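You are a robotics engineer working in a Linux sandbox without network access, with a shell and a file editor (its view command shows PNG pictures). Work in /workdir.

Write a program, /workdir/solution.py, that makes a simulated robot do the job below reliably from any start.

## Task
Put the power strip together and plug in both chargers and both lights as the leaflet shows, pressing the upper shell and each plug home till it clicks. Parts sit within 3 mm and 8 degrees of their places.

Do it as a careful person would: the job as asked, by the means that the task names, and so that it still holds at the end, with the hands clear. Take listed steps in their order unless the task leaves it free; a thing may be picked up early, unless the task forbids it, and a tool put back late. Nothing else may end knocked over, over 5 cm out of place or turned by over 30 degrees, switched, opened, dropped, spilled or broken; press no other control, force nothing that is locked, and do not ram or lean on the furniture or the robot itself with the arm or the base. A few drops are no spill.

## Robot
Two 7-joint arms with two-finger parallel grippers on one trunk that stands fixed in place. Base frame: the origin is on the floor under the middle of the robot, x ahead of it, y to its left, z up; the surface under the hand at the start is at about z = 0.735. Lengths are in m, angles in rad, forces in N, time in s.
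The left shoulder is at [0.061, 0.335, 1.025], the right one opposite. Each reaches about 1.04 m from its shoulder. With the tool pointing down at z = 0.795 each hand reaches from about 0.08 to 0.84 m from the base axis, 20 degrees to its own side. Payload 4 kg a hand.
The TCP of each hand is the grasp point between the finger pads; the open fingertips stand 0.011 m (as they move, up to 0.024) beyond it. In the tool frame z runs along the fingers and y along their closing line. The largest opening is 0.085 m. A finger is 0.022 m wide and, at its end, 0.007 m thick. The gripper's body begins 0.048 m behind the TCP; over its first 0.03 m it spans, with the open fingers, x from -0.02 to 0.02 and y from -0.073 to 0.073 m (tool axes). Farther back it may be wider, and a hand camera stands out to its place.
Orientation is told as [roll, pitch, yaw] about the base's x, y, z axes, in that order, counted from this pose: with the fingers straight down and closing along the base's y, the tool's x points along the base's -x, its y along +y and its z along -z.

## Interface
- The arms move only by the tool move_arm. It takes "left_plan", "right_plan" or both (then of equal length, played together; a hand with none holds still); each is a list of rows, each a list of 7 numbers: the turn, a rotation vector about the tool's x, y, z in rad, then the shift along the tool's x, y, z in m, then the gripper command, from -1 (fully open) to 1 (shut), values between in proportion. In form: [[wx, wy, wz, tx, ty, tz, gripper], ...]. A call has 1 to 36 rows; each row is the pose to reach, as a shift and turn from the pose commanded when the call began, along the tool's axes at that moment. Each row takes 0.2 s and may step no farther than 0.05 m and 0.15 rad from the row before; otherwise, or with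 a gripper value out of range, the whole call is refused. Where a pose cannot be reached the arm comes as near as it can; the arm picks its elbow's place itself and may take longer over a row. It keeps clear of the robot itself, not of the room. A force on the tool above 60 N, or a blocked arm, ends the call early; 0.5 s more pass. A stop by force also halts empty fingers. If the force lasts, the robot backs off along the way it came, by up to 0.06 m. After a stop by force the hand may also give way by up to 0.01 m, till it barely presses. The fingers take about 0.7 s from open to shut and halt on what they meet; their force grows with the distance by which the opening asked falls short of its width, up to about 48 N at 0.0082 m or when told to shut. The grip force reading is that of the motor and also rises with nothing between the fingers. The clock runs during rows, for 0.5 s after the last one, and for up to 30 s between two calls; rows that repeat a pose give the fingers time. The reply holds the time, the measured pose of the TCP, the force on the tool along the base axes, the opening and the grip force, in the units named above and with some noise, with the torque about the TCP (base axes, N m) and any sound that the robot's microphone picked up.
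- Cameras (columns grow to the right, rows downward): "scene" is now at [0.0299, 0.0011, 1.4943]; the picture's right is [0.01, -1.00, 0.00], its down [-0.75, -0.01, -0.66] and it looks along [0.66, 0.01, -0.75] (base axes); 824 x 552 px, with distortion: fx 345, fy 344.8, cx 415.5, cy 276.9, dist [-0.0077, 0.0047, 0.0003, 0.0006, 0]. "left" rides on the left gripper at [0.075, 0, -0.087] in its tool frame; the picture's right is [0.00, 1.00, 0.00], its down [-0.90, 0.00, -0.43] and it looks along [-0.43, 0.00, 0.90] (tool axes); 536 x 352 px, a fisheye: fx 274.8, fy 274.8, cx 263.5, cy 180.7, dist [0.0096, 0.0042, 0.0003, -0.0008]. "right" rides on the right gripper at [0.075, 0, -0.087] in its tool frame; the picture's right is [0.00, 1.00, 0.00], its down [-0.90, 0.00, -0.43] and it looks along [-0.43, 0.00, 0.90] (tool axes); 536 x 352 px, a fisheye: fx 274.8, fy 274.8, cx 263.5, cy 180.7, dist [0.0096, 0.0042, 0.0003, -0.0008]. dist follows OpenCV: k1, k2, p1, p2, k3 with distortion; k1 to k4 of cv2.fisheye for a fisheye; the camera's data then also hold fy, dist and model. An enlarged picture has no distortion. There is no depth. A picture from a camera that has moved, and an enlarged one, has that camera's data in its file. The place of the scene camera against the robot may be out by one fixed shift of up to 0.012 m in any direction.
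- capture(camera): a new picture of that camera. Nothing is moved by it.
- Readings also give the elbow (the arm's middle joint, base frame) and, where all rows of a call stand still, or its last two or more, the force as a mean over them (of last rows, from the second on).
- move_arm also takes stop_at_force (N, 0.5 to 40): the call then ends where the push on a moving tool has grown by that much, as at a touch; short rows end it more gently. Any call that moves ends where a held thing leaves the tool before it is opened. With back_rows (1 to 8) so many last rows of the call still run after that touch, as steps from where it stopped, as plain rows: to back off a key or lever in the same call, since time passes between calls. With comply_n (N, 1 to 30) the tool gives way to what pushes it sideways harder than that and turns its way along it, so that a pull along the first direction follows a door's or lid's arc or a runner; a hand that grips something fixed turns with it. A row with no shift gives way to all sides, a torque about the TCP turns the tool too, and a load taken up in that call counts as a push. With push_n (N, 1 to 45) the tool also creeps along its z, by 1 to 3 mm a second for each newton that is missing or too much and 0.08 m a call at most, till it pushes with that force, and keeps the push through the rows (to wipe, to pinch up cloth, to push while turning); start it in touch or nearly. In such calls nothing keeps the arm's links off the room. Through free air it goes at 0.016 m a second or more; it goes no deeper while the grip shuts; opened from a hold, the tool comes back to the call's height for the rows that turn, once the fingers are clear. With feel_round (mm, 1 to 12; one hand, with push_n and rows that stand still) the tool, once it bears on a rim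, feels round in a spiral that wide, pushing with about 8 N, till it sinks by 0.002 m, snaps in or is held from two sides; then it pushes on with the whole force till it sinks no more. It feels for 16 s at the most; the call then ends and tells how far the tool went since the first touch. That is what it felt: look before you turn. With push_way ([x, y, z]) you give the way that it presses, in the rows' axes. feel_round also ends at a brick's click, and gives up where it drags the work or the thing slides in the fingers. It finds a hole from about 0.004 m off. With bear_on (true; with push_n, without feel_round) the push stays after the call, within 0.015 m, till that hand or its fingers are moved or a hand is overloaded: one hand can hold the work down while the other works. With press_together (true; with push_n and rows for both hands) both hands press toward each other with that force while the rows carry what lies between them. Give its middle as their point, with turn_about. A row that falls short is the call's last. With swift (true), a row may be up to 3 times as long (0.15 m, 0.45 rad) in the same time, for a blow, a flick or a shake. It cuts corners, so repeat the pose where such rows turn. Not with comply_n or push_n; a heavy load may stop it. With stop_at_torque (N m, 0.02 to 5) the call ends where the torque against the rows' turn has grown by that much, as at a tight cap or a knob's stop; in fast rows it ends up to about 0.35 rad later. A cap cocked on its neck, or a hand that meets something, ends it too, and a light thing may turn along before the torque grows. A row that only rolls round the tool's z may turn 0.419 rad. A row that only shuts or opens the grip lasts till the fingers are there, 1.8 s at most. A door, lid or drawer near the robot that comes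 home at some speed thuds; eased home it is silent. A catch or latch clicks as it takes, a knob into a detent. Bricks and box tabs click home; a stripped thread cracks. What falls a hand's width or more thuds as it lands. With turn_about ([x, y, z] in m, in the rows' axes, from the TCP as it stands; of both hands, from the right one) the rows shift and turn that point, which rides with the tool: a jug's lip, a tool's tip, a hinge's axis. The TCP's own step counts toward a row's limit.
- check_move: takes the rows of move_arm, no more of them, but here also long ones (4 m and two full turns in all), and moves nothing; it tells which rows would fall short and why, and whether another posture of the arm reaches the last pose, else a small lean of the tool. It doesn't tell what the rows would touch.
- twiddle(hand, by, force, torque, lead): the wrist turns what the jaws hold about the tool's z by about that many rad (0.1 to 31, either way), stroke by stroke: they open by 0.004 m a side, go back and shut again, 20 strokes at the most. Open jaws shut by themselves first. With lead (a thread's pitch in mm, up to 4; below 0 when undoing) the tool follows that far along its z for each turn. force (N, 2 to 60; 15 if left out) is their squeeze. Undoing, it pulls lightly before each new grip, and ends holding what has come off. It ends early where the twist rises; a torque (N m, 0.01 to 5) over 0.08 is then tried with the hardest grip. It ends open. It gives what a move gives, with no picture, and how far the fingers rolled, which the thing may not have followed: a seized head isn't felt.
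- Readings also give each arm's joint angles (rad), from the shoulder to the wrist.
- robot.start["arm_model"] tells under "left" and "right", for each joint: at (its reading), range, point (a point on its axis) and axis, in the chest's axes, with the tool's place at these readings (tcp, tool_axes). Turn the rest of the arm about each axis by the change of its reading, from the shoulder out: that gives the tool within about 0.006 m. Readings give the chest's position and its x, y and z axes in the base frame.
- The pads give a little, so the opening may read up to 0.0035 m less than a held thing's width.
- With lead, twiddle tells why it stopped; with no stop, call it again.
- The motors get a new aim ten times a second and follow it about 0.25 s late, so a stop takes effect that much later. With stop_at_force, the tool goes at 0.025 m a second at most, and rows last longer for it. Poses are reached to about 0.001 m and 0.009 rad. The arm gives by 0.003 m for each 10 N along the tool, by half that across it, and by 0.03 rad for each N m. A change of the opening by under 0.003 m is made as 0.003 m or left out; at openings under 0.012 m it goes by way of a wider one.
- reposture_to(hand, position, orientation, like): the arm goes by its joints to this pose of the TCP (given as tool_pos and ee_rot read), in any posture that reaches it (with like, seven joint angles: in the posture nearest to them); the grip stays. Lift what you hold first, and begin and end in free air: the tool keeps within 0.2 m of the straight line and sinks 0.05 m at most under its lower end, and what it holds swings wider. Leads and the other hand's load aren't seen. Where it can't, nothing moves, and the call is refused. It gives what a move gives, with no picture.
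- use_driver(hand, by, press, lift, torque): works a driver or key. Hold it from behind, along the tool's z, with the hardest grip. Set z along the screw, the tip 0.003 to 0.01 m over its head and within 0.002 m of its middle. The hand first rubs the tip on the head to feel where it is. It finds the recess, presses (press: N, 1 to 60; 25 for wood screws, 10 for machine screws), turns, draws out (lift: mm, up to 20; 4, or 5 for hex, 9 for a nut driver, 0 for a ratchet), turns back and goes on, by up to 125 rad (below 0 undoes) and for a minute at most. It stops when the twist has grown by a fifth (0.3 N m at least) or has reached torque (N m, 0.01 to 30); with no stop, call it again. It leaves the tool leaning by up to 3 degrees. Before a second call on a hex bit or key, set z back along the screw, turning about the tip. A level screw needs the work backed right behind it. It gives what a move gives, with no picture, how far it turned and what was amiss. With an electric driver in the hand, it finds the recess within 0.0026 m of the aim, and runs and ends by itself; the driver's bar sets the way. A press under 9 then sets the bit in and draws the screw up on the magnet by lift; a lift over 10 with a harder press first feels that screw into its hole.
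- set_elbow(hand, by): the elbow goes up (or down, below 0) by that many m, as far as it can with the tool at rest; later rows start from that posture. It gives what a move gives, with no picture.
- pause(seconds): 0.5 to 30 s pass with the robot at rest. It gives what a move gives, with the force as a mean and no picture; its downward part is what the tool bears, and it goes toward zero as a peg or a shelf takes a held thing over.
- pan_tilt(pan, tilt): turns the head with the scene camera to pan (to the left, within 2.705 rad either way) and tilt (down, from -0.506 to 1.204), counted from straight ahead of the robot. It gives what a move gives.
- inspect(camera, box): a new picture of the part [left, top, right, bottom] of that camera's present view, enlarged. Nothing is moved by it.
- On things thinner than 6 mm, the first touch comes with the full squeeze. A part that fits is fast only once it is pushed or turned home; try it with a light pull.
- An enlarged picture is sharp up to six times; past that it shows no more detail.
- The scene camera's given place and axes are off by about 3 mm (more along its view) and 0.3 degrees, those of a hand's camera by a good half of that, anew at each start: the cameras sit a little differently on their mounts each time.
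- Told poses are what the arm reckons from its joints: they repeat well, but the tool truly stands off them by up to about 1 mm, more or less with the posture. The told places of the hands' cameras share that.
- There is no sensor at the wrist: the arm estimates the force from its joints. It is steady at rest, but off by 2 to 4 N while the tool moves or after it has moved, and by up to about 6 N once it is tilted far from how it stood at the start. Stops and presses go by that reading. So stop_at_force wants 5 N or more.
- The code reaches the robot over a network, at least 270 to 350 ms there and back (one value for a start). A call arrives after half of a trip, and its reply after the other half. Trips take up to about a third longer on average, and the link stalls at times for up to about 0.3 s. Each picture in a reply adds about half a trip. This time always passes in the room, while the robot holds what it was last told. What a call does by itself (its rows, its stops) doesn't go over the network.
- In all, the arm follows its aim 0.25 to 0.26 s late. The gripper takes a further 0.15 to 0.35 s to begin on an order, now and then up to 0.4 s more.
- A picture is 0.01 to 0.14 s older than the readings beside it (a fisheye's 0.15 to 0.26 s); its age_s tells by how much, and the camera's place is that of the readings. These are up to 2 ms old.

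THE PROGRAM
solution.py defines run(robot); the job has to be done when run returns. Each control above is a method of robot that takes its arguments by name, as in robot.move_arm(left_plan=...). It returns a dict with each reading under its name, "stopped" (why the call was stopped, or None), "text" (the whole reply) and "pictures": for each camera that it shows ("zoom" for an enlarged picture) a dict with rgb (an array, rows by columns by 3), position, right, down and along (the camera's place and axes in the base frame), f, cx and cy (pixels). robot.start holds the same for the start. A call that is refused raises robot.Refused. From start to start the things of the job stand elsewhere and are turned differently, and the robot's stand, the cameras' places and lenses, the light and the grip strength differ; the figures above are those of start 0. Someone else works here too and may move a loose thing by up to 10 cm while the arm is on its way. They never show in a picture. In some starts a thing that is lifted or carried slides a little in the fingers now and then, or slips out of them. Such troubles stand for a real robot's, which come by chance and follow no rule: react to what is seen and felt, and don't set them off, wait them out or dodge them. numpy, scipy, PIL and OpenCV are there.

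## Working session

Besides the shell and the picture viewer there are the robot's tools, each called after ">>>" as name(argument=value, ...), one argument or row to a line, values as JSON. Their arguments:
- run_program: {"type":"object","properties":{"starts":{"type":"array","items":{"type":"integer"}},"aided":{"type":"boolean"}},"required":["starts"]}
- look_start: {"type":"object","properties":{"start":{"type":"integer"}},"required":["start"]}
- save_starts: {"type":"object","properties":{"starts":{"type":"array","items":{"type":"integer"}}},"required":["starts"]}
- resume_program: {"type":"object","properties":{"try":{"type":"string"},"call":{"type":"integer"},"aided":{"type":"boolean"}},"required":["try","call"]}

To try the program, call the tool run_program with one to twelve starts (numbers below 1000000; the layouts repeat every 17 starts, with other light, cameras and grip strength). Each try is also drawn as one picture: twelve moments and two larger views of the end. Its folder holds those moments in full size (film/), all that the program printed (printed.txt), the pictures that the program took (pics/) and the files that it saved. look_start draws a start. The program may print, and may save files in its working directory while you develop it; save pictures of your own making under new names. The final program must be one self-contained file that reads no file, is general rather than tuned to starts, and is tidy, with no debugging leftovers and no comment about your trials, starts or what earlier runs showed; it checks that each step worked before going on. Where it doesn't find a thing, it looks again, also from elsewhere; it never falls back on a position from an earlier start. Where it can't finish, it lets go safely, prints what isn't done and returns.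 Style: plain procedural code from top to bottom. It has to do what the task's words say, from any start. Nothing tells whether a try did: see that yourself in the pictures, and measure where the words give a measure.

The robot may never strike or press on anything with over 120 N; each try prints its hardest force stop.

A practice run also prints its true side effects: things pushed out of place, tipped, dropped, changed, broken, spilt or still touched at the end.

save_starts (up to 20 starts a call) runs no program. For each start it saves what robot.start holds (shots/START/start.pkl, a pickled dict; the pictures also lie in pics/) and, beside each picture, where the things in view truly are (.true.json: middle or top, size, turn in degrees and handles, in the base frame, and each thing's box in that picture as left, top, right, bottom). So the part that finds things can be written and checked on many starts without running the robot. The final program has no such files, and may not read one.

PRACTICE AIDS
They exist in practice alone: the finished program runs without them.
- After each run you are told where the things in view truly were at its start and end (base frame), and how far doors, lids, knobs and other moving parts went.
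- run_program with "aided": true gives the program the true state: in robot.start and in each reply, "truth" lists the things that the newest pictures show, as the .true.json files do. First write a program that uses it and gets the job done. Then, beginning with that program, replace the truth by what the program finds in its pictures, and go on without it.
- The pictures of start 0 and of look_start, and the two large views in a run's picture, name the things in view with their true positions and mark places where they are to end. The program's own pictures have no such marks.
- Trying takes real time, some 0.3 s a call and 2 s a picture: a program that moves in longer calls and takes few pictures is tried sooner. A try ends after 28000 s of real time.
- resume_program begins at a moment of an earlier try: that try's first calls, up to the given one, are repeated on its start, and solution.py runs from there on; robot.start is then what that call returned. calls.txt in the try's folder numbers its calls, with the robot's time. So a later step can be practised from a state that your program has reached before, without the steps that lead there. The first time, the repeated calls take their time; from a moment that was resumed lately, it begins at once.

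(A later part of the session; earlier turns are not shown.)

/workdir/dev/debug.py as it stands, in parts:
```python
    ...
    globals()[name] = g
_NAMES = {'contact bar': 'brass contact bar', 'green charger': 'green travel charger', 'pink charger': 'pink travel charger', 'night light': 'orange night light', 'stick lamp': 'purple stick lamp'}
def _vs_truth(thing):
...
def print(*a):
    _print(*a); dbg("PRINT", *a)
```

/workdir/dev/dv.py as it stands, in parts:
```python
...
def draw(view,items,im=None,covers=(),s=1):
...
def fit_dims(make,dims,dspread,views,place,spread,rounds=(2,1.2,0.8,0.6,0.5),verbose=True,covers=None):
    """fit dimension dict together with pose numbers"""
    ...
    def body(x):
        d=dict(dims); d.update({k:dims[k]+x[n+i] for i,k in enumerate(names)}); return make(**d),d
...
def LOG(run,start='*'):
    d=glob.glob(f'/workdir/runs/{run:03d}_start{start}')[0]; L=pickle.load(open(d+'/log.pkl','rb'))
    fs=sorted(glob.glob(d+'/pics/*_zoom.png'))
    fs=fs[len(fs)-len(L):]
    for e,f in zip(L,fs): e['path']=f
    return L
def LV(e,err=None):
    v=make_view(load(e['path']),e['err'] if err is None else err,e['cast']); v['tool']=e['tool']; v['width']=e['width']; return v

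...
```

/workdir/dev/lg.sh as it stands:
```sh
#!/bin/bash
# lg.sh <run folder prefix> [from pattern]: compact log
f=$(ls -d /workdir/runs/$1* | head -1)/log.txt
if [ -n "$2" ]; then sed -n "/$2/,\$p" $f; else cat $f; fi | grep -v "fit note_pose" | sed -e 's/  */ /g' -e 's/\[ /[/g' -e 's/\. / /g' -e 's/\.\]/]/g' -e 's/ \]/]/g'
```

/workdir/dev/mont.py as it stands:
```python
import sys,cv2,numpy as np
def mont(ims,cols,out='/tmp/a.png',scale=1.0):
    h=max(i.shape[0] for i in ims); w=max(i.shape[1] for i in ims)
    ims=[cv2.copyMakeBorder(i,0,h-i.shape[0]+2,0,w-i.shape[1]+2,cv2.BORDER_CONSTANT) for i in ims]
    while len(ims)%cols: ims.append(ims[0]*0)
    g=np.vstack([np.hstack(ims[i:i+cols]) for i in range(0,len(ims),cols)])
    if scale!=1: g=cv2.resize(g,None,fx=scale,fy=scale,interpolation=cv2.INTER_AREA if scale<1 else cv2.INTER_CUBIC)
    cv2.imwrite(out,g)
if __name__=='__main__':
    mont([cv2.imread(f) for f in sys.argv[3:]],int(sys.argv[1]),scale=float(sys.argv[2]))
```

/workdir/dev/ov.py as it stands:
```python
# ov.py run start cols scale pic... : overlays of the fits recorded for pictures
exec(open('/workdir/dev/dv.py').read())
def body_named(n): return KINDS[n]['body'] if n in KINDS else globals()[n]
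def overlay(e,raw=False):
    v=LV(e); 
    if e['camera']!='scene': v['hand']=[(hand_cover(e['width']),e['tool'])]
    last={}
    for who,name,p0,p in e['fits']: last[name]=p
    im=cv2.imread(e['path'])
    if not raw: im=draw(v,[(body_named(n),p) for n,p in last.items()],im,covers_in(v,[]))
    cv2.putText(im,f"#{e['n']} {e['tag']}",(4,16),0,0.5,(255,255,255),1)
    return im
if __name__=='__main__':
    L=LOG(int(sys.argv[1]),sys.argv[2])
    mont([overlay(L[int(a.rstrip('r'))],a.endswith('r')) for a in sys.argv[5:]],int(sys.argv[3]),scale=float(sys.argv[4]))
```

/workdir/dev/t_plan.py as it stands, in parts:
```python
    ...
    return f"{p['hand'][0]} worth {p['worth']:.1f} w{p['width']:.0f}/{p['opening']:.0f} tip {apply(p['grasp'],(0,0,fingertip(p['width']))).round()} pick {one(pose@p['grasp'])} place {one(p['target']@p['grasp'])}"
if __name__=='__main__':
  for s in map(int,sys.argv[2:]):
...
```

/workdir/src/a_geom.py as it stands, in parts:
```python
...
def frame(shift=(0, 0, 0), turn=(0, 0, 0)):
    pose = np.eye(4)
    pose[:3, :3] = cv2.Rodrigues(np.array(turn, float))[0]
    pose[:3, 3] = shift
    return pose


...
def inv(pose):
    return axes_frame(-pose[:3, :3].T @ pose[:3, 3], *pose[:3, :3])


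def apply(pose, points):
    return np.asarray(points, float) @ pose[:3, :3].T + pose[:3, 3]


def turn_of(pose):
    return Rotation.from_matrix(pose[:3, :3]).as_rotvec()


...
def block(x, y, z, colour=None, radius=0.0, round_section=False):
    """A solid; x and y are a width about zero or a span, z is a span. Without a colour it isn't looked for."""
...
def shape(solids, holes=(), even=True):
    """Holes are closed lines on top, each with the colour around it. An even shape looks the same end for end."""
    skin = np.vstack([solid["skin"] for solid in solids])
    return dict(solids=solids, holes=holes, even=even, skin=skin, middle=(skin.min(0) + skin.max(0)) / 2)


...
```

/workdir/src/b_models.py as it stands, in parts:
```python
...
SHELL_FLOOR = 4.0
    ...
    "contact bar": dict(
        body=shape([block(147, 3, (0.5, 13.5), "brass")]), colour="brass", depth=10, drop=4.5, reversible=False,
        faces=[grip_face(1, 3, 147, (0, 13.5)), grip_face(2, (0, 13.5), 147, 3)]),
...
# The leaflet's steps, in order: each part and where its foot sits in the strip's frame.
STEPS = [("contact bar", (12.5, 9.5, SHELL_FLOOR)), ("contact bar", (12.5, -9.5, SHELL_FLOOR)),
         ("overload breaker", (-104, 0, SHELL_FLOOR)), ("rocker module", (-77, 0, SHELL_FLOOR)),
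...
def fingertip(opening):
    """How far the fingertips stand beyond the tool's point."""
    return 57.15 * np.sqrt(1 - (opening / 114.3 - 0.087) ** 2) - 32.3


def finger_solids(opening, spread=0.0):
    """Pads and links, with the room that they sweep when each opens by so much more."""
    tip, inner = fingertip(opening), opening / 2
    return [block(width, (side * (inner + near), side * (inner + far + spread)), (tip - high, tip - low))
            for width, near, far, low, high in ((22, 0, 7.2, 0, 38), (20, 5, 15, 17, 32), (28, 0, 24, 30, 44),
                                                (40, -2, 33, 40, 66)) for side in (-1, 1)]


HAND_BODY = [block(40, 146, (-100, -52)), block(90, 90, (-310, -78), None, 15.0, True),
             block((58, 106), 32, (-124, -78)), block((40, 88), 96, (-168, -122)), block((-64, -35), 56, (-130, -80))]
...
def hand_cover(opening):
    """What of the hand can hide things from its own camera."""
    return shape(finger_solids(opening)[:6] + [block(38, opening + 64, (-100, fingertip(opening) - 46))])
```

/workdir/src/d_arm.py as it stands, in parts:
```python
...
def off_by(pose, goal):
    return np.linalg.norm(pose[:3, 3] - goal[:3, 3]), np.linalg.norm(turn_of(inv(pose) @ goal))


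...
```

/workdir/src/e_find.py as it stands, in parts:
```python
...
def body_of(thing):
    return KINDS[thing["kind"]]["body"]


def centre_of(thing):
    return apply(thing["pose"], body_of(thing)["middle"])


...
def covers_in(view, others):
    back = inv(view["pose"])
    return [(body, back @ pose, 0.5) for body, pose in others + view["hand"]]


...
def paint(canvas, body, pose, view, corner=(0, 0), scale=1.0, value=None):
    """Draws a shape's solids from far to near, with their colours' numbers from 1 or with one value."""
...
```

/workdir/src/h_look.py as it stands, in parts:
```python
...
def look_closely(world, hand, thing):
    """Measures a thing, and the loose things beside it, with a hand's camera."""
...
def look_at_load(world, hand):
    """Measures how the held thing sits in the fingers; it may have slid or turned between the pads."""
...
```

View /workdir/start0/pics/000_scene.png

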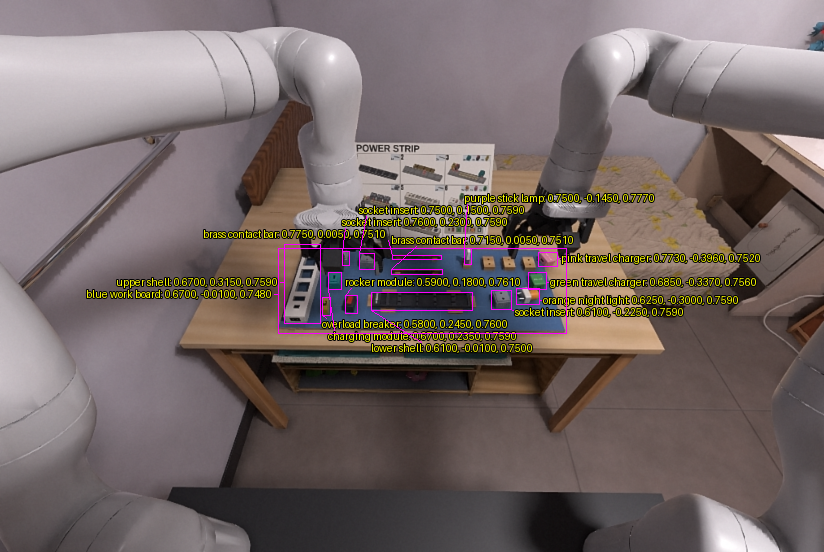

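```bash
cd /workdir && dev/lg.sh 013_start8 | grep -v "^ #.* t[0-9]" | cut -c1-170 | head -150
```

```text
 repost left [-0.529, 0.166, -0.103, 1.836, 0.019, 1.143, 2.365] None
 repost right [-0.531, 0.162, -0.099, 1.84, 0.016, 1.138, 2.372] None
 #3 pic 0 scene f 578 get_bearings
 fit find_board JIG d [11.5 -1.8 0] deg [-0 -0 0.4] sc 0.05 sup -164
 fit find_board JIG d [0.7 0.8 -0] deg [-0 -0 0.1] sc 0.50 sup 519
 #4 pic 1 scene f 1339 scene_views
 #5 pic 2 scene f 1288 scene_views
 #7 pic 3 left f 910 calibrate
 #9 pic 4 left f 979 calibrate
 #11 pic 5 left f 1041 calibrate
 CAMERA [0.48 0.75 1.52] [0.09 -0.06 0.2] strip [609.79 39.97 743.99] -90.03 sc 0.58
 #14 pic 6 right f 888 calibrate
 #16 pic 7 right f 956 calibrate
 #18 pic 8 right f 1016 calibrate
 CAMERA [0.78 -0.24 -2.67] [0.1 0.2 -0.14] strip [609.12 40.43 743.99] -89.84 sc 0.49
 CAMERA [1.47 -2.25 -2.02] [-0.08 -0.1 0.02] strip [609.12 40.43 743.99] -89.84 sc 0.56
 fit get_bearings LEAFLET d [2 -0.1 1.3] deg [-0 0.1 -0] sc 0.62 sup 613
 SURVEY contact bar [774.1 55.5 751] tilt 0 /0 err [-0.9 0.5 -0] flat
 SURVEY contact bar [714.5 55.7 751] tilt 0 /0 err [-0.5 0.7 -0] flat
 SURVEY overload breaker [580.2 295.3 761] tilt 0 /0 err [0.2 0.3 1] flat
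 SURVEY rocker module [590.1 230.6 761.4] tilt 0 /0 err [0.1 0.6 0.4] flat
 SURVEY charging module [669.3 284.9 759.4] tilt 0 /0 err [-0.7 -0.1 0.4] flat
 SURVEY socket insert [610.5 -174.1 759.4] tilt 0 /0 err [0.5 0.9 0.4] flat
 SURVEY socket insert [749 200.1 759.4] tilt 0 /0 err [-1 0.1 0.4] flat
 SURVEY socket insert [758.7 279.8 759.4] tilt 0 /0 err [-1.3 -0.2 0.4] flat
 SURVEY upper shell [669.6 364.6 758.5] tilt 0 /0 err [-0.4 -0.4 -0.5] flat
 SURVEY green charger [596.2 -255.9 756] tilt 90 /90 err [0.2 1.1 -0] flat
 SURVEY pink charger [742.2 -316.9 756] tilt 90 /90 err [0.2 1.1 -0] flat
 SURVEY night light [435.5 -451.9 753] tilt 90 /90 err [-210.5 -215.9 -6] flat
 SURVEY stick lamp [754.3 -94.9 772.8] tilt 0 /0 err [4.3 0.1 -4.2] flat
 9.7s
== contact bar (call 18)
 PLAN contact bar l worth -4.1 w3/17 tip [0 0 12] pick yaw 90 lean 35H r722 place yaw 90 lean 35H r573 0.7s
 #22 pic 9 left f 496 look_closely
 fit judge contact bar d [0.9 -0.3 -0.3] deg [0.4 0.3 -0.2] sc 0.75 sup 107
 LOOK contact bar True [775 55.5 751] tilt 0 /0 err [0 0.5 -0] flat 0.0s
 #28 pic 10 left f 443 look_at_load
 fit look_at_load contact bar d [-0.2 0 -0.4] deg [-0 -0.3 -0] sc 0.66 sup 63
 fit look_at_load contact bar d [0.5 0 -3.3] deg [-0 -8.2 0] sc 0.71 sup 72
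 LOAD [618.9 28.5 795.2] tilt 0 /0 err [-0.1 0.5 0.2] None
 #29 pic 11 left f 314 arm_error
 fit arm_error JIG d [1 0.2 0.3] deg [-0 -0 -0.2] sc 0.56 sup 310
 #35 pic 12 left f 552 seated
 fit seated contact bar d [0.3 -0.2 -0.7] deg [0.2 0.1 -0] sc 0.75 sup 105
 SEATED True
== contact bar (call 35)
 PLAN contact bar l worth -0.3 w3/17 tip [0 0 8] pick yaw 90 lean 10H r696 place yaw 90 lean 10H r600 0.5s
 #38 pic 13 left f 498 look_closely
 fit judge contact bar d [0.4 -0.5 -1] deg [1.2 0.1 -0.1] sc 0.70 sup 106
 LOOK contact bar True [714.8 55.3 751] tilt 0 /0 err [-0.2 0.3 -0] flat 0.1s
 #44 pic 14 left f 399 look_at_load
 fit look_at_load contact bar d [0.2 -0.2 -0.4] deg [0 -0.4 0.1] sc 0.60 sup 44
 fit look_at_load contact bar d [-1.6 -0.2 -2.8] deg [0 -7.7 0.1] sc 0.67 sup 59
 LOAD [599.2 26.8 792.3] tilt 8 /1 err [0.2 -1.2 -2.7] None
 #45 pic 15 left f 278 arm_error
 fit arm_error JIG d [0.7 -0.1 0.1] deg [-0 -0 -0.2] sc 0.58 sup 282
 #51 pic 16 left f 555 seated
 fit seated contact bar d [0.5 0.3 -1.2] deg [0.7 0.1 0.1] sc 0.73 sup 115
 SEATED True
== overload breaker (call 51)
 PLAN overload breaker l worth 1.0 w14/28 tip [0 0 11] pick yaw 186 lean 0 r529 place yaw 180 lean 0 r588 2.3s
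 #54 pic 17 left f 1018 look_closely
 fit judge overload breaker d [-0.5 -0.2 0.5] deg [0 0.3 -0] sc 0.48 sup 62
 LOOK overload breaker True [579.5 295.1 761.1] tilt 0 /0 err [-0.5 0.1 1.1] flat 0.4s
 #60 pic 18 left f 845 look_at_load
 fit look_at_load overload breaker d [0.3 -0 0.3] deg [-0.2 0.3 0.2] sc 0.39 sup 26
 fit look_at_load overload breaker d [0.2 -0 0.4] deg [-0.2 0.3 0.2] sc 0.40 sup 26
 LOAD [608.2 143.8 804.3] tilt 0 /0 err [-0.8 -0.2 0.3] None
 #61 pic 19 left f 177 arm_error
 fit arm_error JIG d [0.3 -0.4 -0.2] deg [-0 -0 -0.2] sc 0.49 sup 275
 #67 pic 20 left f 1210 seated
 fit seated overload breaker d [0.8 0.1 0.7] deg [-0 -0.2 0.2] sc 0.50 sup 60
 SEATED True
== rocker module (call 67)
 PLAN rocker module l worth 1.3 w40/54 tip [0 0 11] pick yaw 85 lean 0 r547 place yaw 90 lean 0 r597 1.9s
 #70 pic 21 left f 983 look_closely
 fit judge rocker module d [0 0.2 0.2] deg [0.4 -0.2 -0] sc 0.59 sup 106
 LOOK rocker module True [590.1 230.9 761.4] tilt 0 /0 err [0.1 0.9 0.4] flat 0.1s
 #76 pic 22 left f 770 look_at_load
 fit look_at_load rocker module d [-0.1 0.3 0.3] deg [-0.1 -0.2 -0.1] sc 0.46 sup 46
 fit look_at_load rocker module d [-0.2 0.3 0.4] deg [-0.1 -0.2 -0.1] sc 0.46 sup 46
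 LOAD [608.5 117 807.1] tilt 0 /0 err [-0.5 1 1.1] None
 #77 pic 23 left f 335 arm_error
 fit arm_error JIG d [0.7 -0.7 -0.1] deg [-0 -0 -0.1] sc 0.56 sup 60
 #83 pic 24 left f 1183 seated
 fit seated rocker module d [0.7 -0.7 0.9] deg [0.2 -0.4 -0] sc 0.46 sup 61
 SEATED True
== charging module (call 83)
 PLAN charging module l worth 1.2 w40/54 tip [0 0 11] pick yaw 94 lean 0 r618 place yaw 90 lean 0 r687 2.0s
 #86 pic 25 left f 973 look_closely
 fit judge charging module d [0.8 1 -0.1] deg [0.1 -0 0.2] sc 0.45 sup 111
 LOOK charging module True [670.1 285.8 759.4] tilt 0 /0 err [0.1 0.8 0.4] flat 0.1s
 #92 pic 26 left f 758 look_at_load
 fit look_at_load charging module d [0.3 0.1 0.1] deg [0.1 0 -0.2] sc 0.45 sup 72
 fit look_at_load charging module d [0.3 0.1 0.1] deg [0.1 0 -0.2] sc 0.44 sup 71
 LOAD [609.7 -67.8 805.3] tilt 0 /0 err [-0.3 1.2 0.3] None
 #93 pic 27 left f 271 arm_error
 fit arm_error JIG d [0.8 -0.7 -0.1] deg [0 -0 0.1] sc 0.61 sup 304
 #99 pic 28 left f 1171 seated
 fit seated charging module d [0.5 -0.1 0] deg [-0.1 0.1 0.3] sc 0.46 sup 102
 SEATED True
== socket insert (call 99)
 PLAN socket insert l worth 1.0 w40/54 tip [0 0 14] pick yaw 94 lean 10H r701 place yaw 90 lean 10H r591 2.3s
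 #102 pic 29 left f 993 look_closely
 fit judge socket insert d [1.3 0.7 -0.3] deg [-0.3 0 -0.5] sc 0.50 sup 165
 LOOK socket insert True [760 280.5 759.2] tilt 0 /0 err [-0 0.5 0.2] flat 0.1s
PRINT the left hand was stopped: stopped in row 4 (left hand): the held thing left the tool; the commanded pose is now the measured one
 #108 pic 30 scene f 1333 scene_views
 #109 pic 31 scene f 1278 scene_views
 SURVEY socket insert [747.3 292.4 759.4] tilt 0 /0 err [-0.7 -0.6 0.4] flat
 SURVEY socket insert [749 200.1 759.4] tilt 0 /0 err [-1 0.1 0.4] flat
 SURVEY socket insert [610.5 -174.1 759.4] tilt 0 /0 err [0.5 0.9 0.4] flat
 SURVEY upper shell [669.6 364.6 758.5] tilt 0 /0 err [-0.4 -0.4 -0.5] flat
 SURVEY green charger [596.2 -255.9 756] tilt 90 /90 err [0.2 1.1 -0] flat
 SURVEY pink charger [742.2 -316.9 756] tilt 90 /90 err [0.2 1.1 -0] flat
 SURVEY night light [406.8 -411.1 750] tilt 90 /90 err [-239.2 -175.1 -9] flat
 SURVEY stick lamp [754.3 -94.9 772.8] tilt 0 /0 err [4.3 0.1 -4.2] flat
 1.4s
 PLAN socket insert l worth 1.3 w40/54 tip [0 0 11] pick yaw 88 lean 0 r694 place yaw 90 lean 0 r613 1.1s
 #112 pic 32 left f 942 look_closely
 fit judge socket insert d [0.9 1.2 -0.2] deg [-0.2 0 1] sc 0.44 sup 138
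 LOOK socket insert True [748.1 293.6 759.3] tilt 0 /0 err [0.1 0.6 0.3] flat 0.1s
 #118 pic 33 left f 733 look_at_load
 fit look_at_load socket insert d [-0.1 0.2 -0] deg [0.3 0.1 -0.2] sc 0.41 sup 85
 fit look_at_load socket insert d [-0.1 0.2 -0] deg [0.3 0.1 -0.2] sc 0.41 sup 85
 LOAD [608.9 76.4 805.2] tilt 1 /1 err [-0.1 1.4 0.2] None
 #119 pic 34 left f 298 arm_error
 fit arm_error JIG d [0.7 0 0.1] deg [-0 0 -0] sc 0.59 sup 109
 #125 pic 35 left f 1137 seated
 fit seated socket insert d [0.7 -0.4 -0.5] deg [-0.2 0.1 0.4] sc 0.38 sup 104
 SEATED True
== socket insert (call 125)
 PLAN socket insert l worth 0.8 w40/54 tip [0 0 14] pick yaw 84 lean 5H r706 place yaw 90 lean 5H r621 1.3s
 #128 pic 36 left f 974 look_closely
 fit judge socket insert d [1.1 0.4 -0.2] deg [-0.3 0 0] sc 0.49 sup 161
 LOOK socket insert True [750.1 200.5 759.3] tilt 0 /0 err [0.1 0.5 0.3] flat 0.1s
 #134 pic 37 left f 764 look_at_load
 fit look_at_load socket insert d [0.3 0.2 -0.1] deg [0 0.3 -0.1] sc 0.42 sup 90
 fit look_at_load socket insert d [0.3 0.2 -0.1] deg [0 0.3 -0.1] sc 0.42 sup 90
 LOAD [609.5 28.7 803.5] tilt 0 /0 err [-0.5 0.7 0.5] None
 #135 pic 38 left f 278 arm_error
 fit arm_error JIG d [0.6 -0.4 0.1] deg [-0 -0 -0.1] sc 0.56 sup 265
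 #141 pic 39 left f 1164 seated
 fit seated socket insert d [0.6 -0.3 -0.4] deg [-0.3 0.1 0.1] sc 0.41 sup 117
 SEATED True
== socket insert (call 141)
 PLAN socket insert r worth 1.3 w40/54 tip [0 0 11] pick yaw -82 lean 0 r579 place yaw -90 lean 0 r639 2.0s
 #145 pic 40 right f 934 look_closely
 fit judge socket insert d [-0.9 -1.4 0.1] deg [0.1 0 0.2] sc 0.37 sup 109
 LOOK socket insert True [609.7 -175.5 759.5] tilt 0 /0 err [-0.3 -0.5 0.5] flat 0.2s
```

```bash
cd /workdir && python3 dev/ov.py 13 8 2 1.2 10 10r 14 14r
```

```text
(no output)
```

View /tmp/a.png

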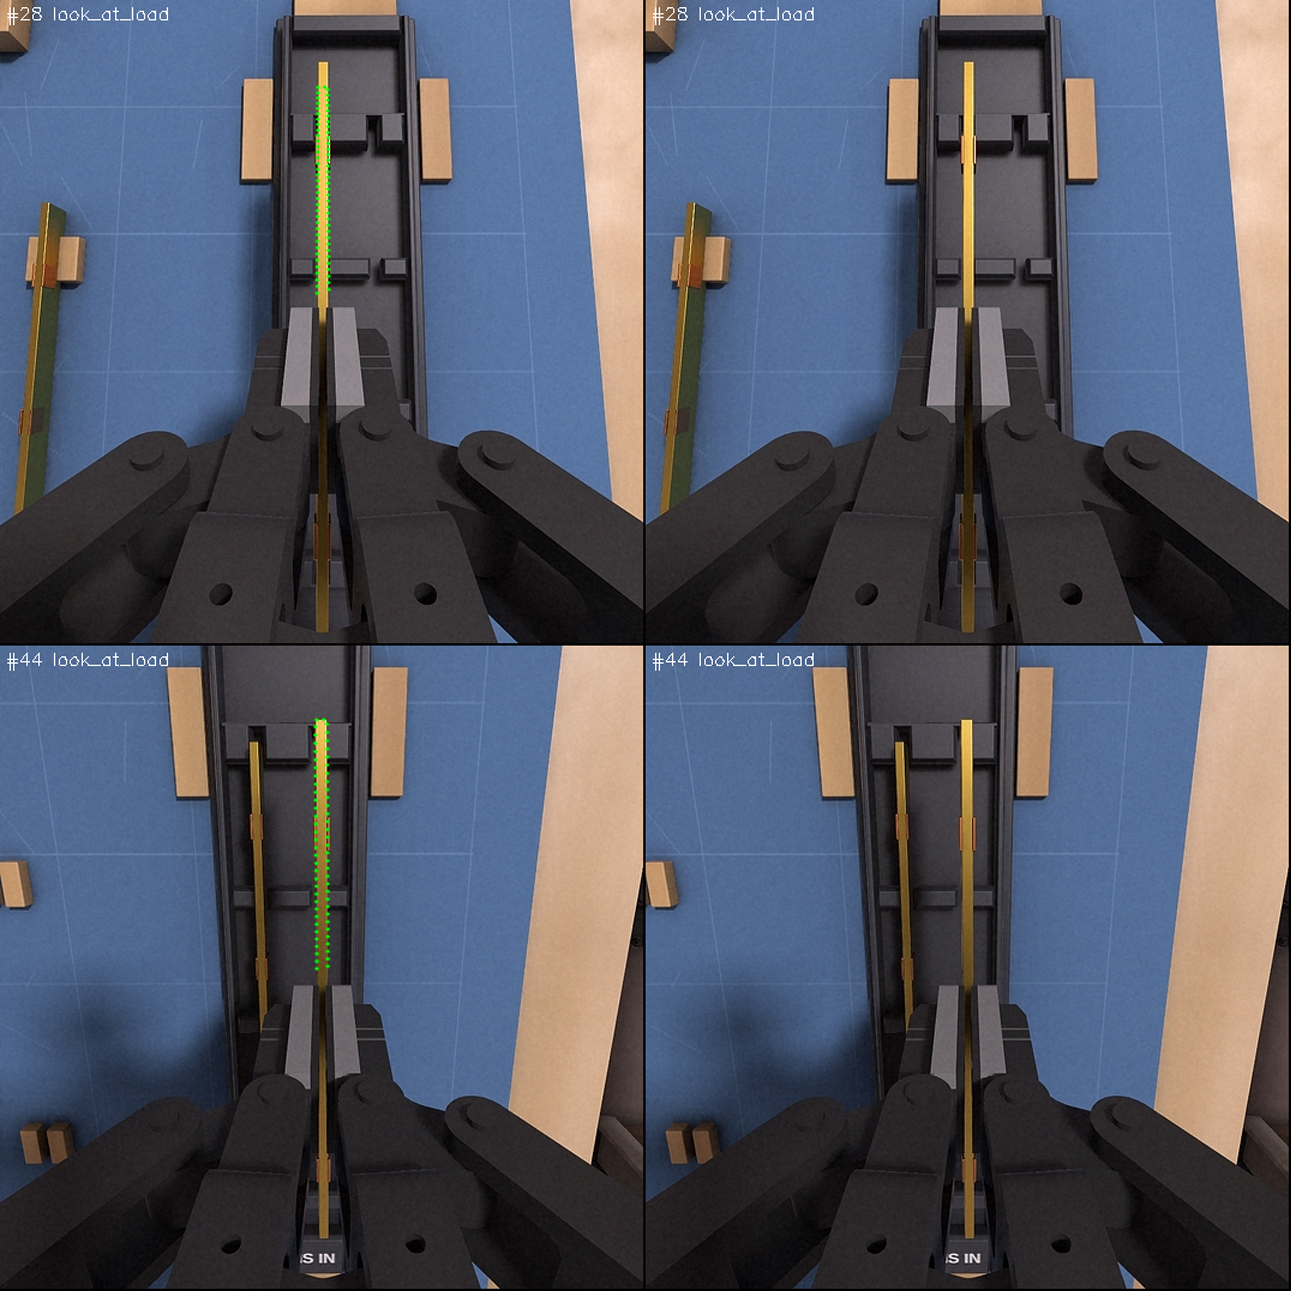

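```bash
cd /workdir && cat > /tmp/cov.py <<'EOF'
exec(open('/workdir/dev/dv.py').read())
def hand_cover(opening):
    tip, inner = fingertip(opening), opening / 2
    links = [block(38, (side * (inner / 2 + 4), side * (inner + 33)), (-52, tip - 40)) for side in (-1, 1)]
    return shape(finger_solids(opening)[:6] + links + HAND_BODY[:1])
L=LOG(13,0)
print([(i,e['tag'][:8],round(e['width'] or 0)) for i,e in enumerate(L)])
ims=[]
for i in map(int,sys.argv[1:]):
    e=L[i]; v=LV(e); im=cv2.imread(e['path'])
    im=np.clip(255*(im/255.)**0.6,0,255).astype(np.uint8)
    c=paint(np.zeros(im.shape[:2],np.uint8),hand_cover(e['width']),e['tool'],v,value=1)
    cs,_=cv2.findContours(c,cv2.RETR_LIST,cv2.CHAIN_APPROX_NONE); cv2.drawContours(im,cs,-1,(0,0,255),1)
    cv2.putText(im,f"{i} w{e['width']:.0f}",(4,16),0,0.5,(255,255,255),1); ims.append(im)
mont(ims,3,scale=0.9)
EOF
python3 /tmp/cov.py 10 13 19 23 42 43
```

```text
[(0, 'get_bear', 0), (1, 'scene_vi', 0), (2, 'scene_vi', 0), (3, 'calibrat', 85), (4, 'calibrat', 85), (5, 'calibrat', 85), (6, 'calibrat', 85), (7, 'calibrat', 85), (8, 'calibrat', 85), (9, 'look_clo', 17), (10, 'look_at_', 3), (11, 'arm_erro', 3), (12, 'seated', 14), (13, 'look_clo', 17), (14, 'look_at_', 3), (15, 'arm_erro', 3), (16, 'seated', 14), (17, 'look_clo', 28), (18, 'look_at_', 14), (19, 'arm_erro', 14), (20, 'seated', 21), (21, 'look_clo', 54), (22, 'look_at_', 40), (23, 'arm_erro', 40), (24, 'seated', 47), (25, 'look_clo', 54), (26, 'look_at_', 40), (27, 'arm_erro', 40), (28, 'seated', 47), (29, 'look_clo', 54), (30, 'look_at_', 40), (31, 'arm_erro', 40), (32, 'seated', 47), (33, 'look_clo', 54), (34, 'look_at_', 40), (35, 'arm_erro', 40), (36, 'seated', 47), (37, 'look_clo', 54), (38, 'look_at_', 40), (39, 'arm_erro', 40), (40, 'seated', 47), (41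, 'look_clo', 68), (42, 'look_at_', 54), (43, 'arm_erro', 54), (44, 'look_clo', 50), (45, 'look_at_', 36), (46, 'look_clo', 50), (47, 'look_at_', 36), (48, 'arm_erro', 36), (49, 'look_clo', 85), (50, 'look_clo', 50), (51, 'look_clo', 50), (52, 'look_at_', 36), (53, 'arm_erro', 36), (54, 'look_clo', 50), (55, 'look_at_', 36), (56, 'arm_erro', 36), (57, 'look_clo', 24), (58, 'look_at_', 10), (59, 'arm_erro', 10)]
```

View /tmp/a.png

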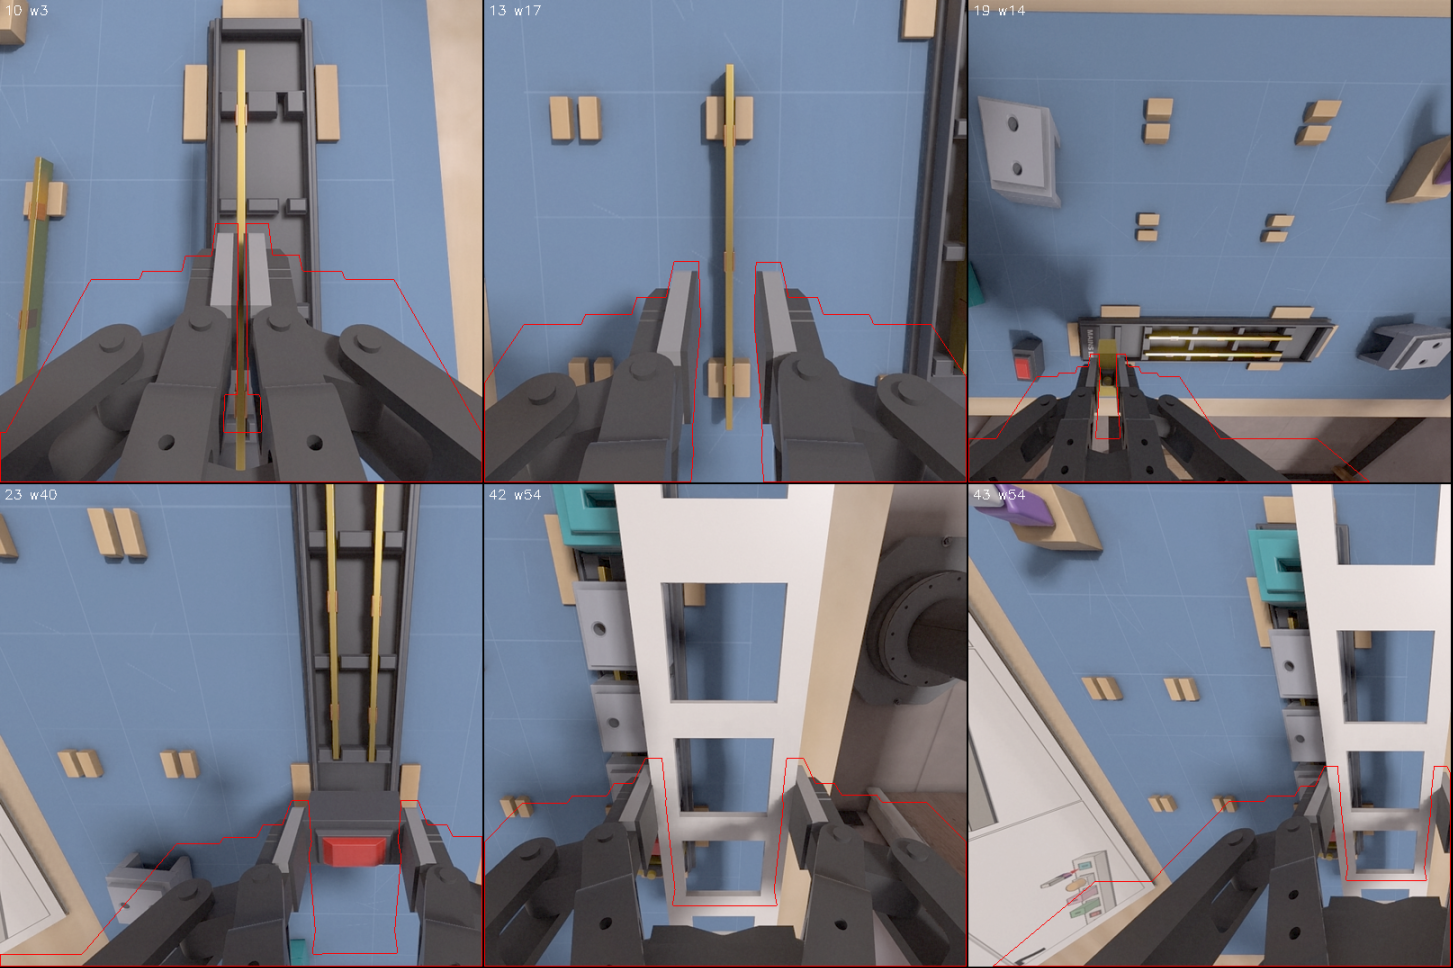

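```bash
cd /workdir && cat > /tmp/bar.py <<'EOF'
exec(open('/workdir/dev/dv.py').read())
ims=[]
for s,idx in ((0,(9,13,12,16)),(8,(9,13,12,16))):
    L=LOG(13,s)
    for i in idx:
        e=L[i]; v=LV(e); v['hand']=[(hand_cover(e['width']),e['tool'])]
        p=e['fits'][-1][3]
        mk=lambda t,l: shape([block(l,t,(0.5,13.5),'brass')])
        b,x,d=fit_dims(mk,dict(t=3,l=147),dict(t=1,l=2),[v],lambda x,v: inv(v['pose'])@p@frame((x[0],x[1],0),(0,0,x[2]/100)),(1,1,1),covers=lambda v:covers_in(v,[]))
e=LOG(13,8)[14]; im=cv2.imread(e['path'])
a=cv2.resize(im[50:290,228:308],None,fx=4,fy=4,interpolation=cv2.INTER_CUBIC)
b=cv2.resize(im[290:530,228:308],None,fx=4,fy=4,interpolation=cv2.INTER_CUBIC)
e=LOG(13,8)[13]; im=cv2.imread(e['path'])
c=cv2.resize(im[50:290,228:308],None,fx=4,fy=4,interpolation=cv2.INTER_CUBIC)
d=cv2.resize(im[260:500,228:308],None,fx=4,fy=4,interpolation=cv2.INTER_CUBIC)
mont([a,b,c,d],4)
EOF
python3 /tmp/bar.py
```

```text
rms 0.1 x [ 0.    0.   -0.02] t=2.92(0.06) l=147.00(1.44)
rms 0.082 x [ 0.   -0.   -0.03] t=2.87(0.06) l=147.00(1.43)
rms 0.083 x [ 0.01  0.06 -0.07] t=2.87(0.06) l=147.01(1.44)
rms 0.081 x [-0.03 -0.01  0.01] t=2.91(0.06) l=146.95(1.43)
rms 0.094 x [ 0.01  0.   -0.03] t=2.85(0.06) l=147.01(1.45)
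rms 0.082 x [ 0.01  0.01 -0.01] t=2.81(0.06) l=147.01(1.43)
rms 0.08 x [ 0.01 -0.02  0.05] t=2.81(0.06) l=147.02(1.43)
rms 0.084 x [-0.01 -0.   -0.02] t=2.81(0.05) l=146.99(1.43)
```

View /tmp/a.png

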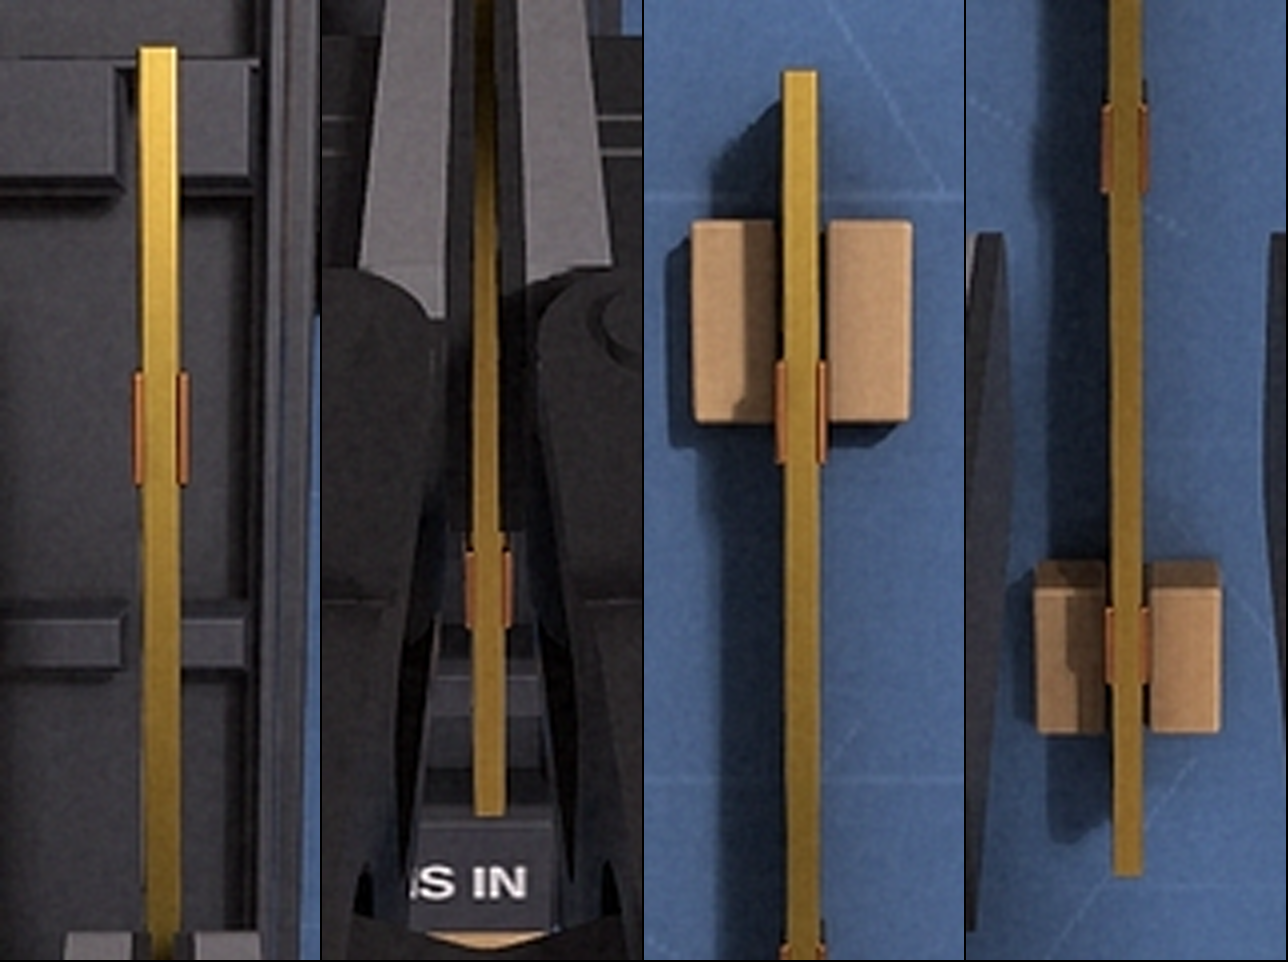

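```bash
cd /workdir && python3 - <<'EOF'
import re
def sub(f,a,b,n=1):
    s=open(f).read(); assert s.count(a)>=1,(f,a); open(f,'w').write(s.replace(a,b) if n==0 else s.replace(a,b,n))
sub('src/b_models.py','''    return shape(finger_solids(opening)[:6] + [block(38, opening + 64, (-100, fingertip(opening) - 46))])''',
'''    tip, inner = fingertip(opening) - 4, opening / 2
    parts = ((21, inner + 1.2, inner + 7.5, tip - 36, tip), (20, inner + 5, inner + 15, tip - 30, tip - 14),
             (26, inner + 1.5, inner + 22, tip - 42, tip - 27), (34, inner / 2 + 7, inner + 33, -52, tip - 42))
    return shape([block(width, (side * near, side * far), (low, high))
                  for width, near, far, low, high in parts for side in (-1, 1)] + [block(34, 146, (-100, -50))])''')
sub('src/b_models.py','block(147, 3, (0.5, 13.5), "brass")','block(147, 2.85, (0.5, 13.5), "brass")')
sub('src/b_models.py','(12.5, 9.5, SHELL_FLOOR)), ("contact bar", (12.5, -9.5','(12, 9.5, SHELL_FLOOR)), ("contact bar", (12, -9.5')
EOF
cat > dev/replay.py <<'EOF'
# replay.py TAG run:start[:pic,pic]... : runs the looking function again on logged pictures
exec(open('/workdir/dev/dv.py').read())
import time,copy
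NAMES={'contact bar':'brass contact bar','green charger':'green travel charger','pink charger':'pink travel charger','night light':'orange night light','stick lamp':'purple stick lamp'}
def view_of(e):
    v=LV(e)
    if e['camera']!='scene': v['hand']=[(hand_cover(e['width']),e['tool'])]
    return v
def vs_truth(t,e):
    if t['pose'] is None: return 'NONE'
    c=centre_of(t); tilt=np.degrees(np.arccos(np.clip(t['pose'][2,2],-1,1)))
    cand=[x for x in e['truth'] or [] if x['name']==NAMES.get(t['kind'],t['kind'])]
    if not cand: return f"{c.round(1)} tilt {tilt:.0f}"
    b=min(cand,key=lambda x:np.linalg.norm(1000*np.array(x['centre'])-c))
    return f"err {(c-1000*np.array(b['centre'])).round(1)} tilt {tilt:.0f}/{b['tilt']}"
FITS=[]
_fp=fit_pose
def fit_pose(body,pose,views,spread,others=(),reaches=(4,1.5,.8),axes=np.eye(4),**k):
    r=_fp(body,pose,views,spread,others,reaches,axes,**k)
    d=axes[:3,:3].T@(apply(r[0],body['middle'])-apply(pose,body['middle']))
    FITS.append(f"d{d.round(1)} r{np.degrees(axes[:3,:3].T@turn_of(r[0]@inv(pose))).round().astype(int)} {r[1]:.2f}/{r[2]:.0f}")
    return r
def entries(args,tag):
    for a in args:
        p=a.split(':'); L=LOG(int(p[0]),p[1])
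        for i,e in enumerate(L):
            if e['tag']==tag and (len(p)<3 or str(i) in p[2].split(',')): yield f"{p[0]}:{p[1]}:{i}",e
def squeeze(s): return re.sub(r'\[ ','[',re.sub(' +',' ',s))
if __name__=='__main__':
    tag=sys.argv[1]; ims=[]
    for name,e in entries(sys.argv[2:],tag):
        w=copy.deepcopy(e['state']); v=view_of(e); enlarge=lambda *a,**k: v; FITS.clear(); h=e['camera']; t0=time.time()
        try:
            if tag=='look_at_load':
                t=w[h]['load']; look_at_load(w,h); print(squeeze(f"{name} {t['kind']} {vs_truth(t,e)} | "+' | '.join(FITS)))
            if tag=='look_closely':
                who,kind,p0,_=e['fits'][0]
                t=min([t for t in w['things'] if t['kind']==kind and t['pose'] is not None],key=lambda t:off_by(t['pose'],p0)[0])
                look_closely(w,h,t); print(squeeze(f"{name} {t['kind']} {vs_truth(t,e)} {t['flat']} {len(FITS)} fits {time.time()-t0:.1f}s"))
            ims.append(draw(v,[(body_of(t),t['pose'])],cv2.imread(e['path']),covers_in(v,[])))
        except Trouble as x: print(name,'TROUBLE',x,FITS[:3]); ims.append(cv2.imread(e['path']))
    if len(ims)<=12: mont(ims,min(3,len(ims)),scale=0.9)
EOF
python3 dev/replay.py look_at_load 13:0 13:8
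```

```text
13:0:10 contact bar err [-0.8 1.3 0.5] tilt 0/0 | d[0. -0.2 -0.4] r[0 0 0] 0.48/73 | d[-1.6 -0.2 -4.5] r[0 1 0] 0.50/80
13:0:14 contact bar err [-0.7 1.6 0.6] tilt 0/0 | d[0.4 -0.4 -0.5] r[0 0 0] 0.50/79 | d[-0.7 -0.4 -4.4] r[0 -1 0] 0.52/89
13:0:18 overload breaker err [-2. 0.4 0.9] tilt 0/0 | d[0.9 -0.2 -0. ] r[0 0 0] 0.35/34 | d[0.9 -0.2 -0. ] r[0 0 0] 0.35/35
13:0:22 rocker module err [-0.5 1. 1. ] tilt 0/0 | d[-0. -0.2 0.6] r[0 0 0] 0.37/45 | d[-0.1 -0.2 0.6] r[0 0 0] 0.37/45
13:0:26 charging module err [-0.4 1.7 0.5] tilt 0/0 | d[0.3 -0.5 -0.2] r[0 0 0] 0.39/89 | d[0.3 -0.5 -0.2] r[0 0 0] 0.39/90
13:0:30 socket insert err [-1.1 1. 0.4] tilt 0/0 | d[0.3 -0.2 -0.3] r[0 0 0] 0.38/108 | d[0.4 -0.2 -0.3] r[0 0 0] 0.38/109
13:0:34 socket insert err [-0.5 0.9 0.2] tilt 0/0 | d[0.5 -0.1 0.3] r[0 0 0] 0.37/104 | d[0.5 -0.1 0.3] r[0 0 0] 0.37/104
13:0:38 socket insert err [-0.7 -1.6 0.7] tilt 1/0 | d[0.1 0.1 0.1] r[0 1 0] 0.30/70 | d[0.1 0.1 0.1] r[0 1 0] 0.30/70
13:0:42 upper shell err [-0.2 1. 0.3] tilt 0/0 | d[0.5 -0.3 0.2] r[0 0 0] 0.62/345 | d[0.5 -0.3 0.2] r[0 0 0] 0.62/345
13:0:45 green charger err [-1.6 0.1 -0.8] tilt 89/90 | d[0.6 0. -0.5] r[0 -1 0] 0.48/64 | d[0.7 0. -0.8] r[0 -2 0] 0.49/66
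13:0:47 green charger err [-1.1 0. -1. ] tilt 0/1 | d[0.4 -0.2 0.2] r[0 0 0] 0.50/50 | d[0.4 -0.2 0.2] r[0 0 0] 0.50/50
13:0:52 pink charger err [-1.2 0.3 -1.5] tilt 1/1 | d[-0. -0.1 -0.2] r[0 1 0] 0.55/54 | d[-0. -0.1 -0.2] r[0 1 0] 0.55/54
13:0:55 night light err [-0.3 -0.4 0.4] tilt 1/0 | d[0.4 -0.1 0.6] r[0 0 0] 0.36/27 | d[0.4 -0.1 0.7] r[0 0 0] 0.36/27
13:0:58 stick lamp err [-1.4 0.1 -0.6] tilt 0/0 | d[0.5 -0.3 -1.1] r[0 0 0] 0.36/17 | d[1.3 -0.3 -2.6] r[0 1 0] 0.38/20
13:8:10 contact bar err [-0.3 0.6 0.2] tilt 0/0 | d[-0.1 0.2 -0.4] r[0 0 0] 0.50/80 | d[-2.3 0.2 -4.2] r[0 0 0] 0.51/85
13:8:14 contact bar err [0.2 0.6 -0.5] tilt 0/1 | d[0.2 -0.2 -0.6] r[0 0 0] 0.53/90 | d[-0.7 -0.2 -5.5] r[0 -1 0] 0.55/100
13:8:18 overload breaker err [-0.7 -0.2 0.5] tilt 0/0 | d[0.2 0. 0.6] r[0 0 0] 0.35/35 | d[0.2 0. 0.6] r[0 0 0] 0.34/34
13:8:22 rocker module err [-0.5 1. 1.1] tilt 0/0 | d[-0.1 0.3 0.2] r[0 0 0] 0.39/49 | d[-0.1 0.3 0.3] r[0 0 0] 0.39/49
13:8:26 charging module err [-0.3 1.3 0.1] tilt 0/0 | d[0.4 0.1 -0.2] r[0 0 0] 0.36/79 | d[0.4 0.1 -0.2] r[0 0 0] 0.36/78
13:8:33 socket insert err [-0.1 1.4 0.2] tilt 1/1 | d[-0. 0.2 0. ] r[0 0 0] 0.40/108 | d[-0. 0.2 0. ] r[0 0 0] 0.40/108
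13:8:37 socket insert err [-0.5 0.8 0.6] tilt 0/0 | d[0.4 0.2 -0. ] r[0 0 0] 0.38/106 | d[0.4 0.2 -0. ] r[0 0 0] 0.38/106
13:8:41 socket insert err [-0.7 0.3 0.4] tilt 1/0 | d[0.2 -0.2 0.3] r[0 1 0] 0.29/65 | d[0.2 -0.2 0.3] r[0 1 0] 0.29/65
13:8:45 upper shell err [-0.4 0.6 -0.2] tilt 0/0 | d[0. 0.2 0. ] r[0 0 0] 0.62/342 | d[0. 0.2 0. ] r[0 0 0] 0.62/344
13:8:48 green charger err [0. 0.5 -0.8] tilt 0/0 | d[0.3 0.4 0.7] r[0 0 0] 0.53/51 | d[0.3 0.3 0.8] r[0 0 0] 0.53/52
13:8:51 pink charger err [0.6 0.5 -0.2] tilt 90/90 | d[-0. -0.1 -0.7] r[0 1 0] 0.55/67 | d[-0. -0.1 -0.7] r[0 1 0] 0.55/67
13:8:53 pink charger err [-0.9 0.6 0.5] tilt 0/0 | d[0.3 -0.1 0.5] r[0 0 0] 0.66/76 | d[0.4 -0.1 0.6] r[0 0 0] 0.66/76
```

```bash
cd /workdir && python3 dev/replay.py look_at_load 13:0:10,14,18,38,55,58 >/dev/null
```

```text
(no output)
```

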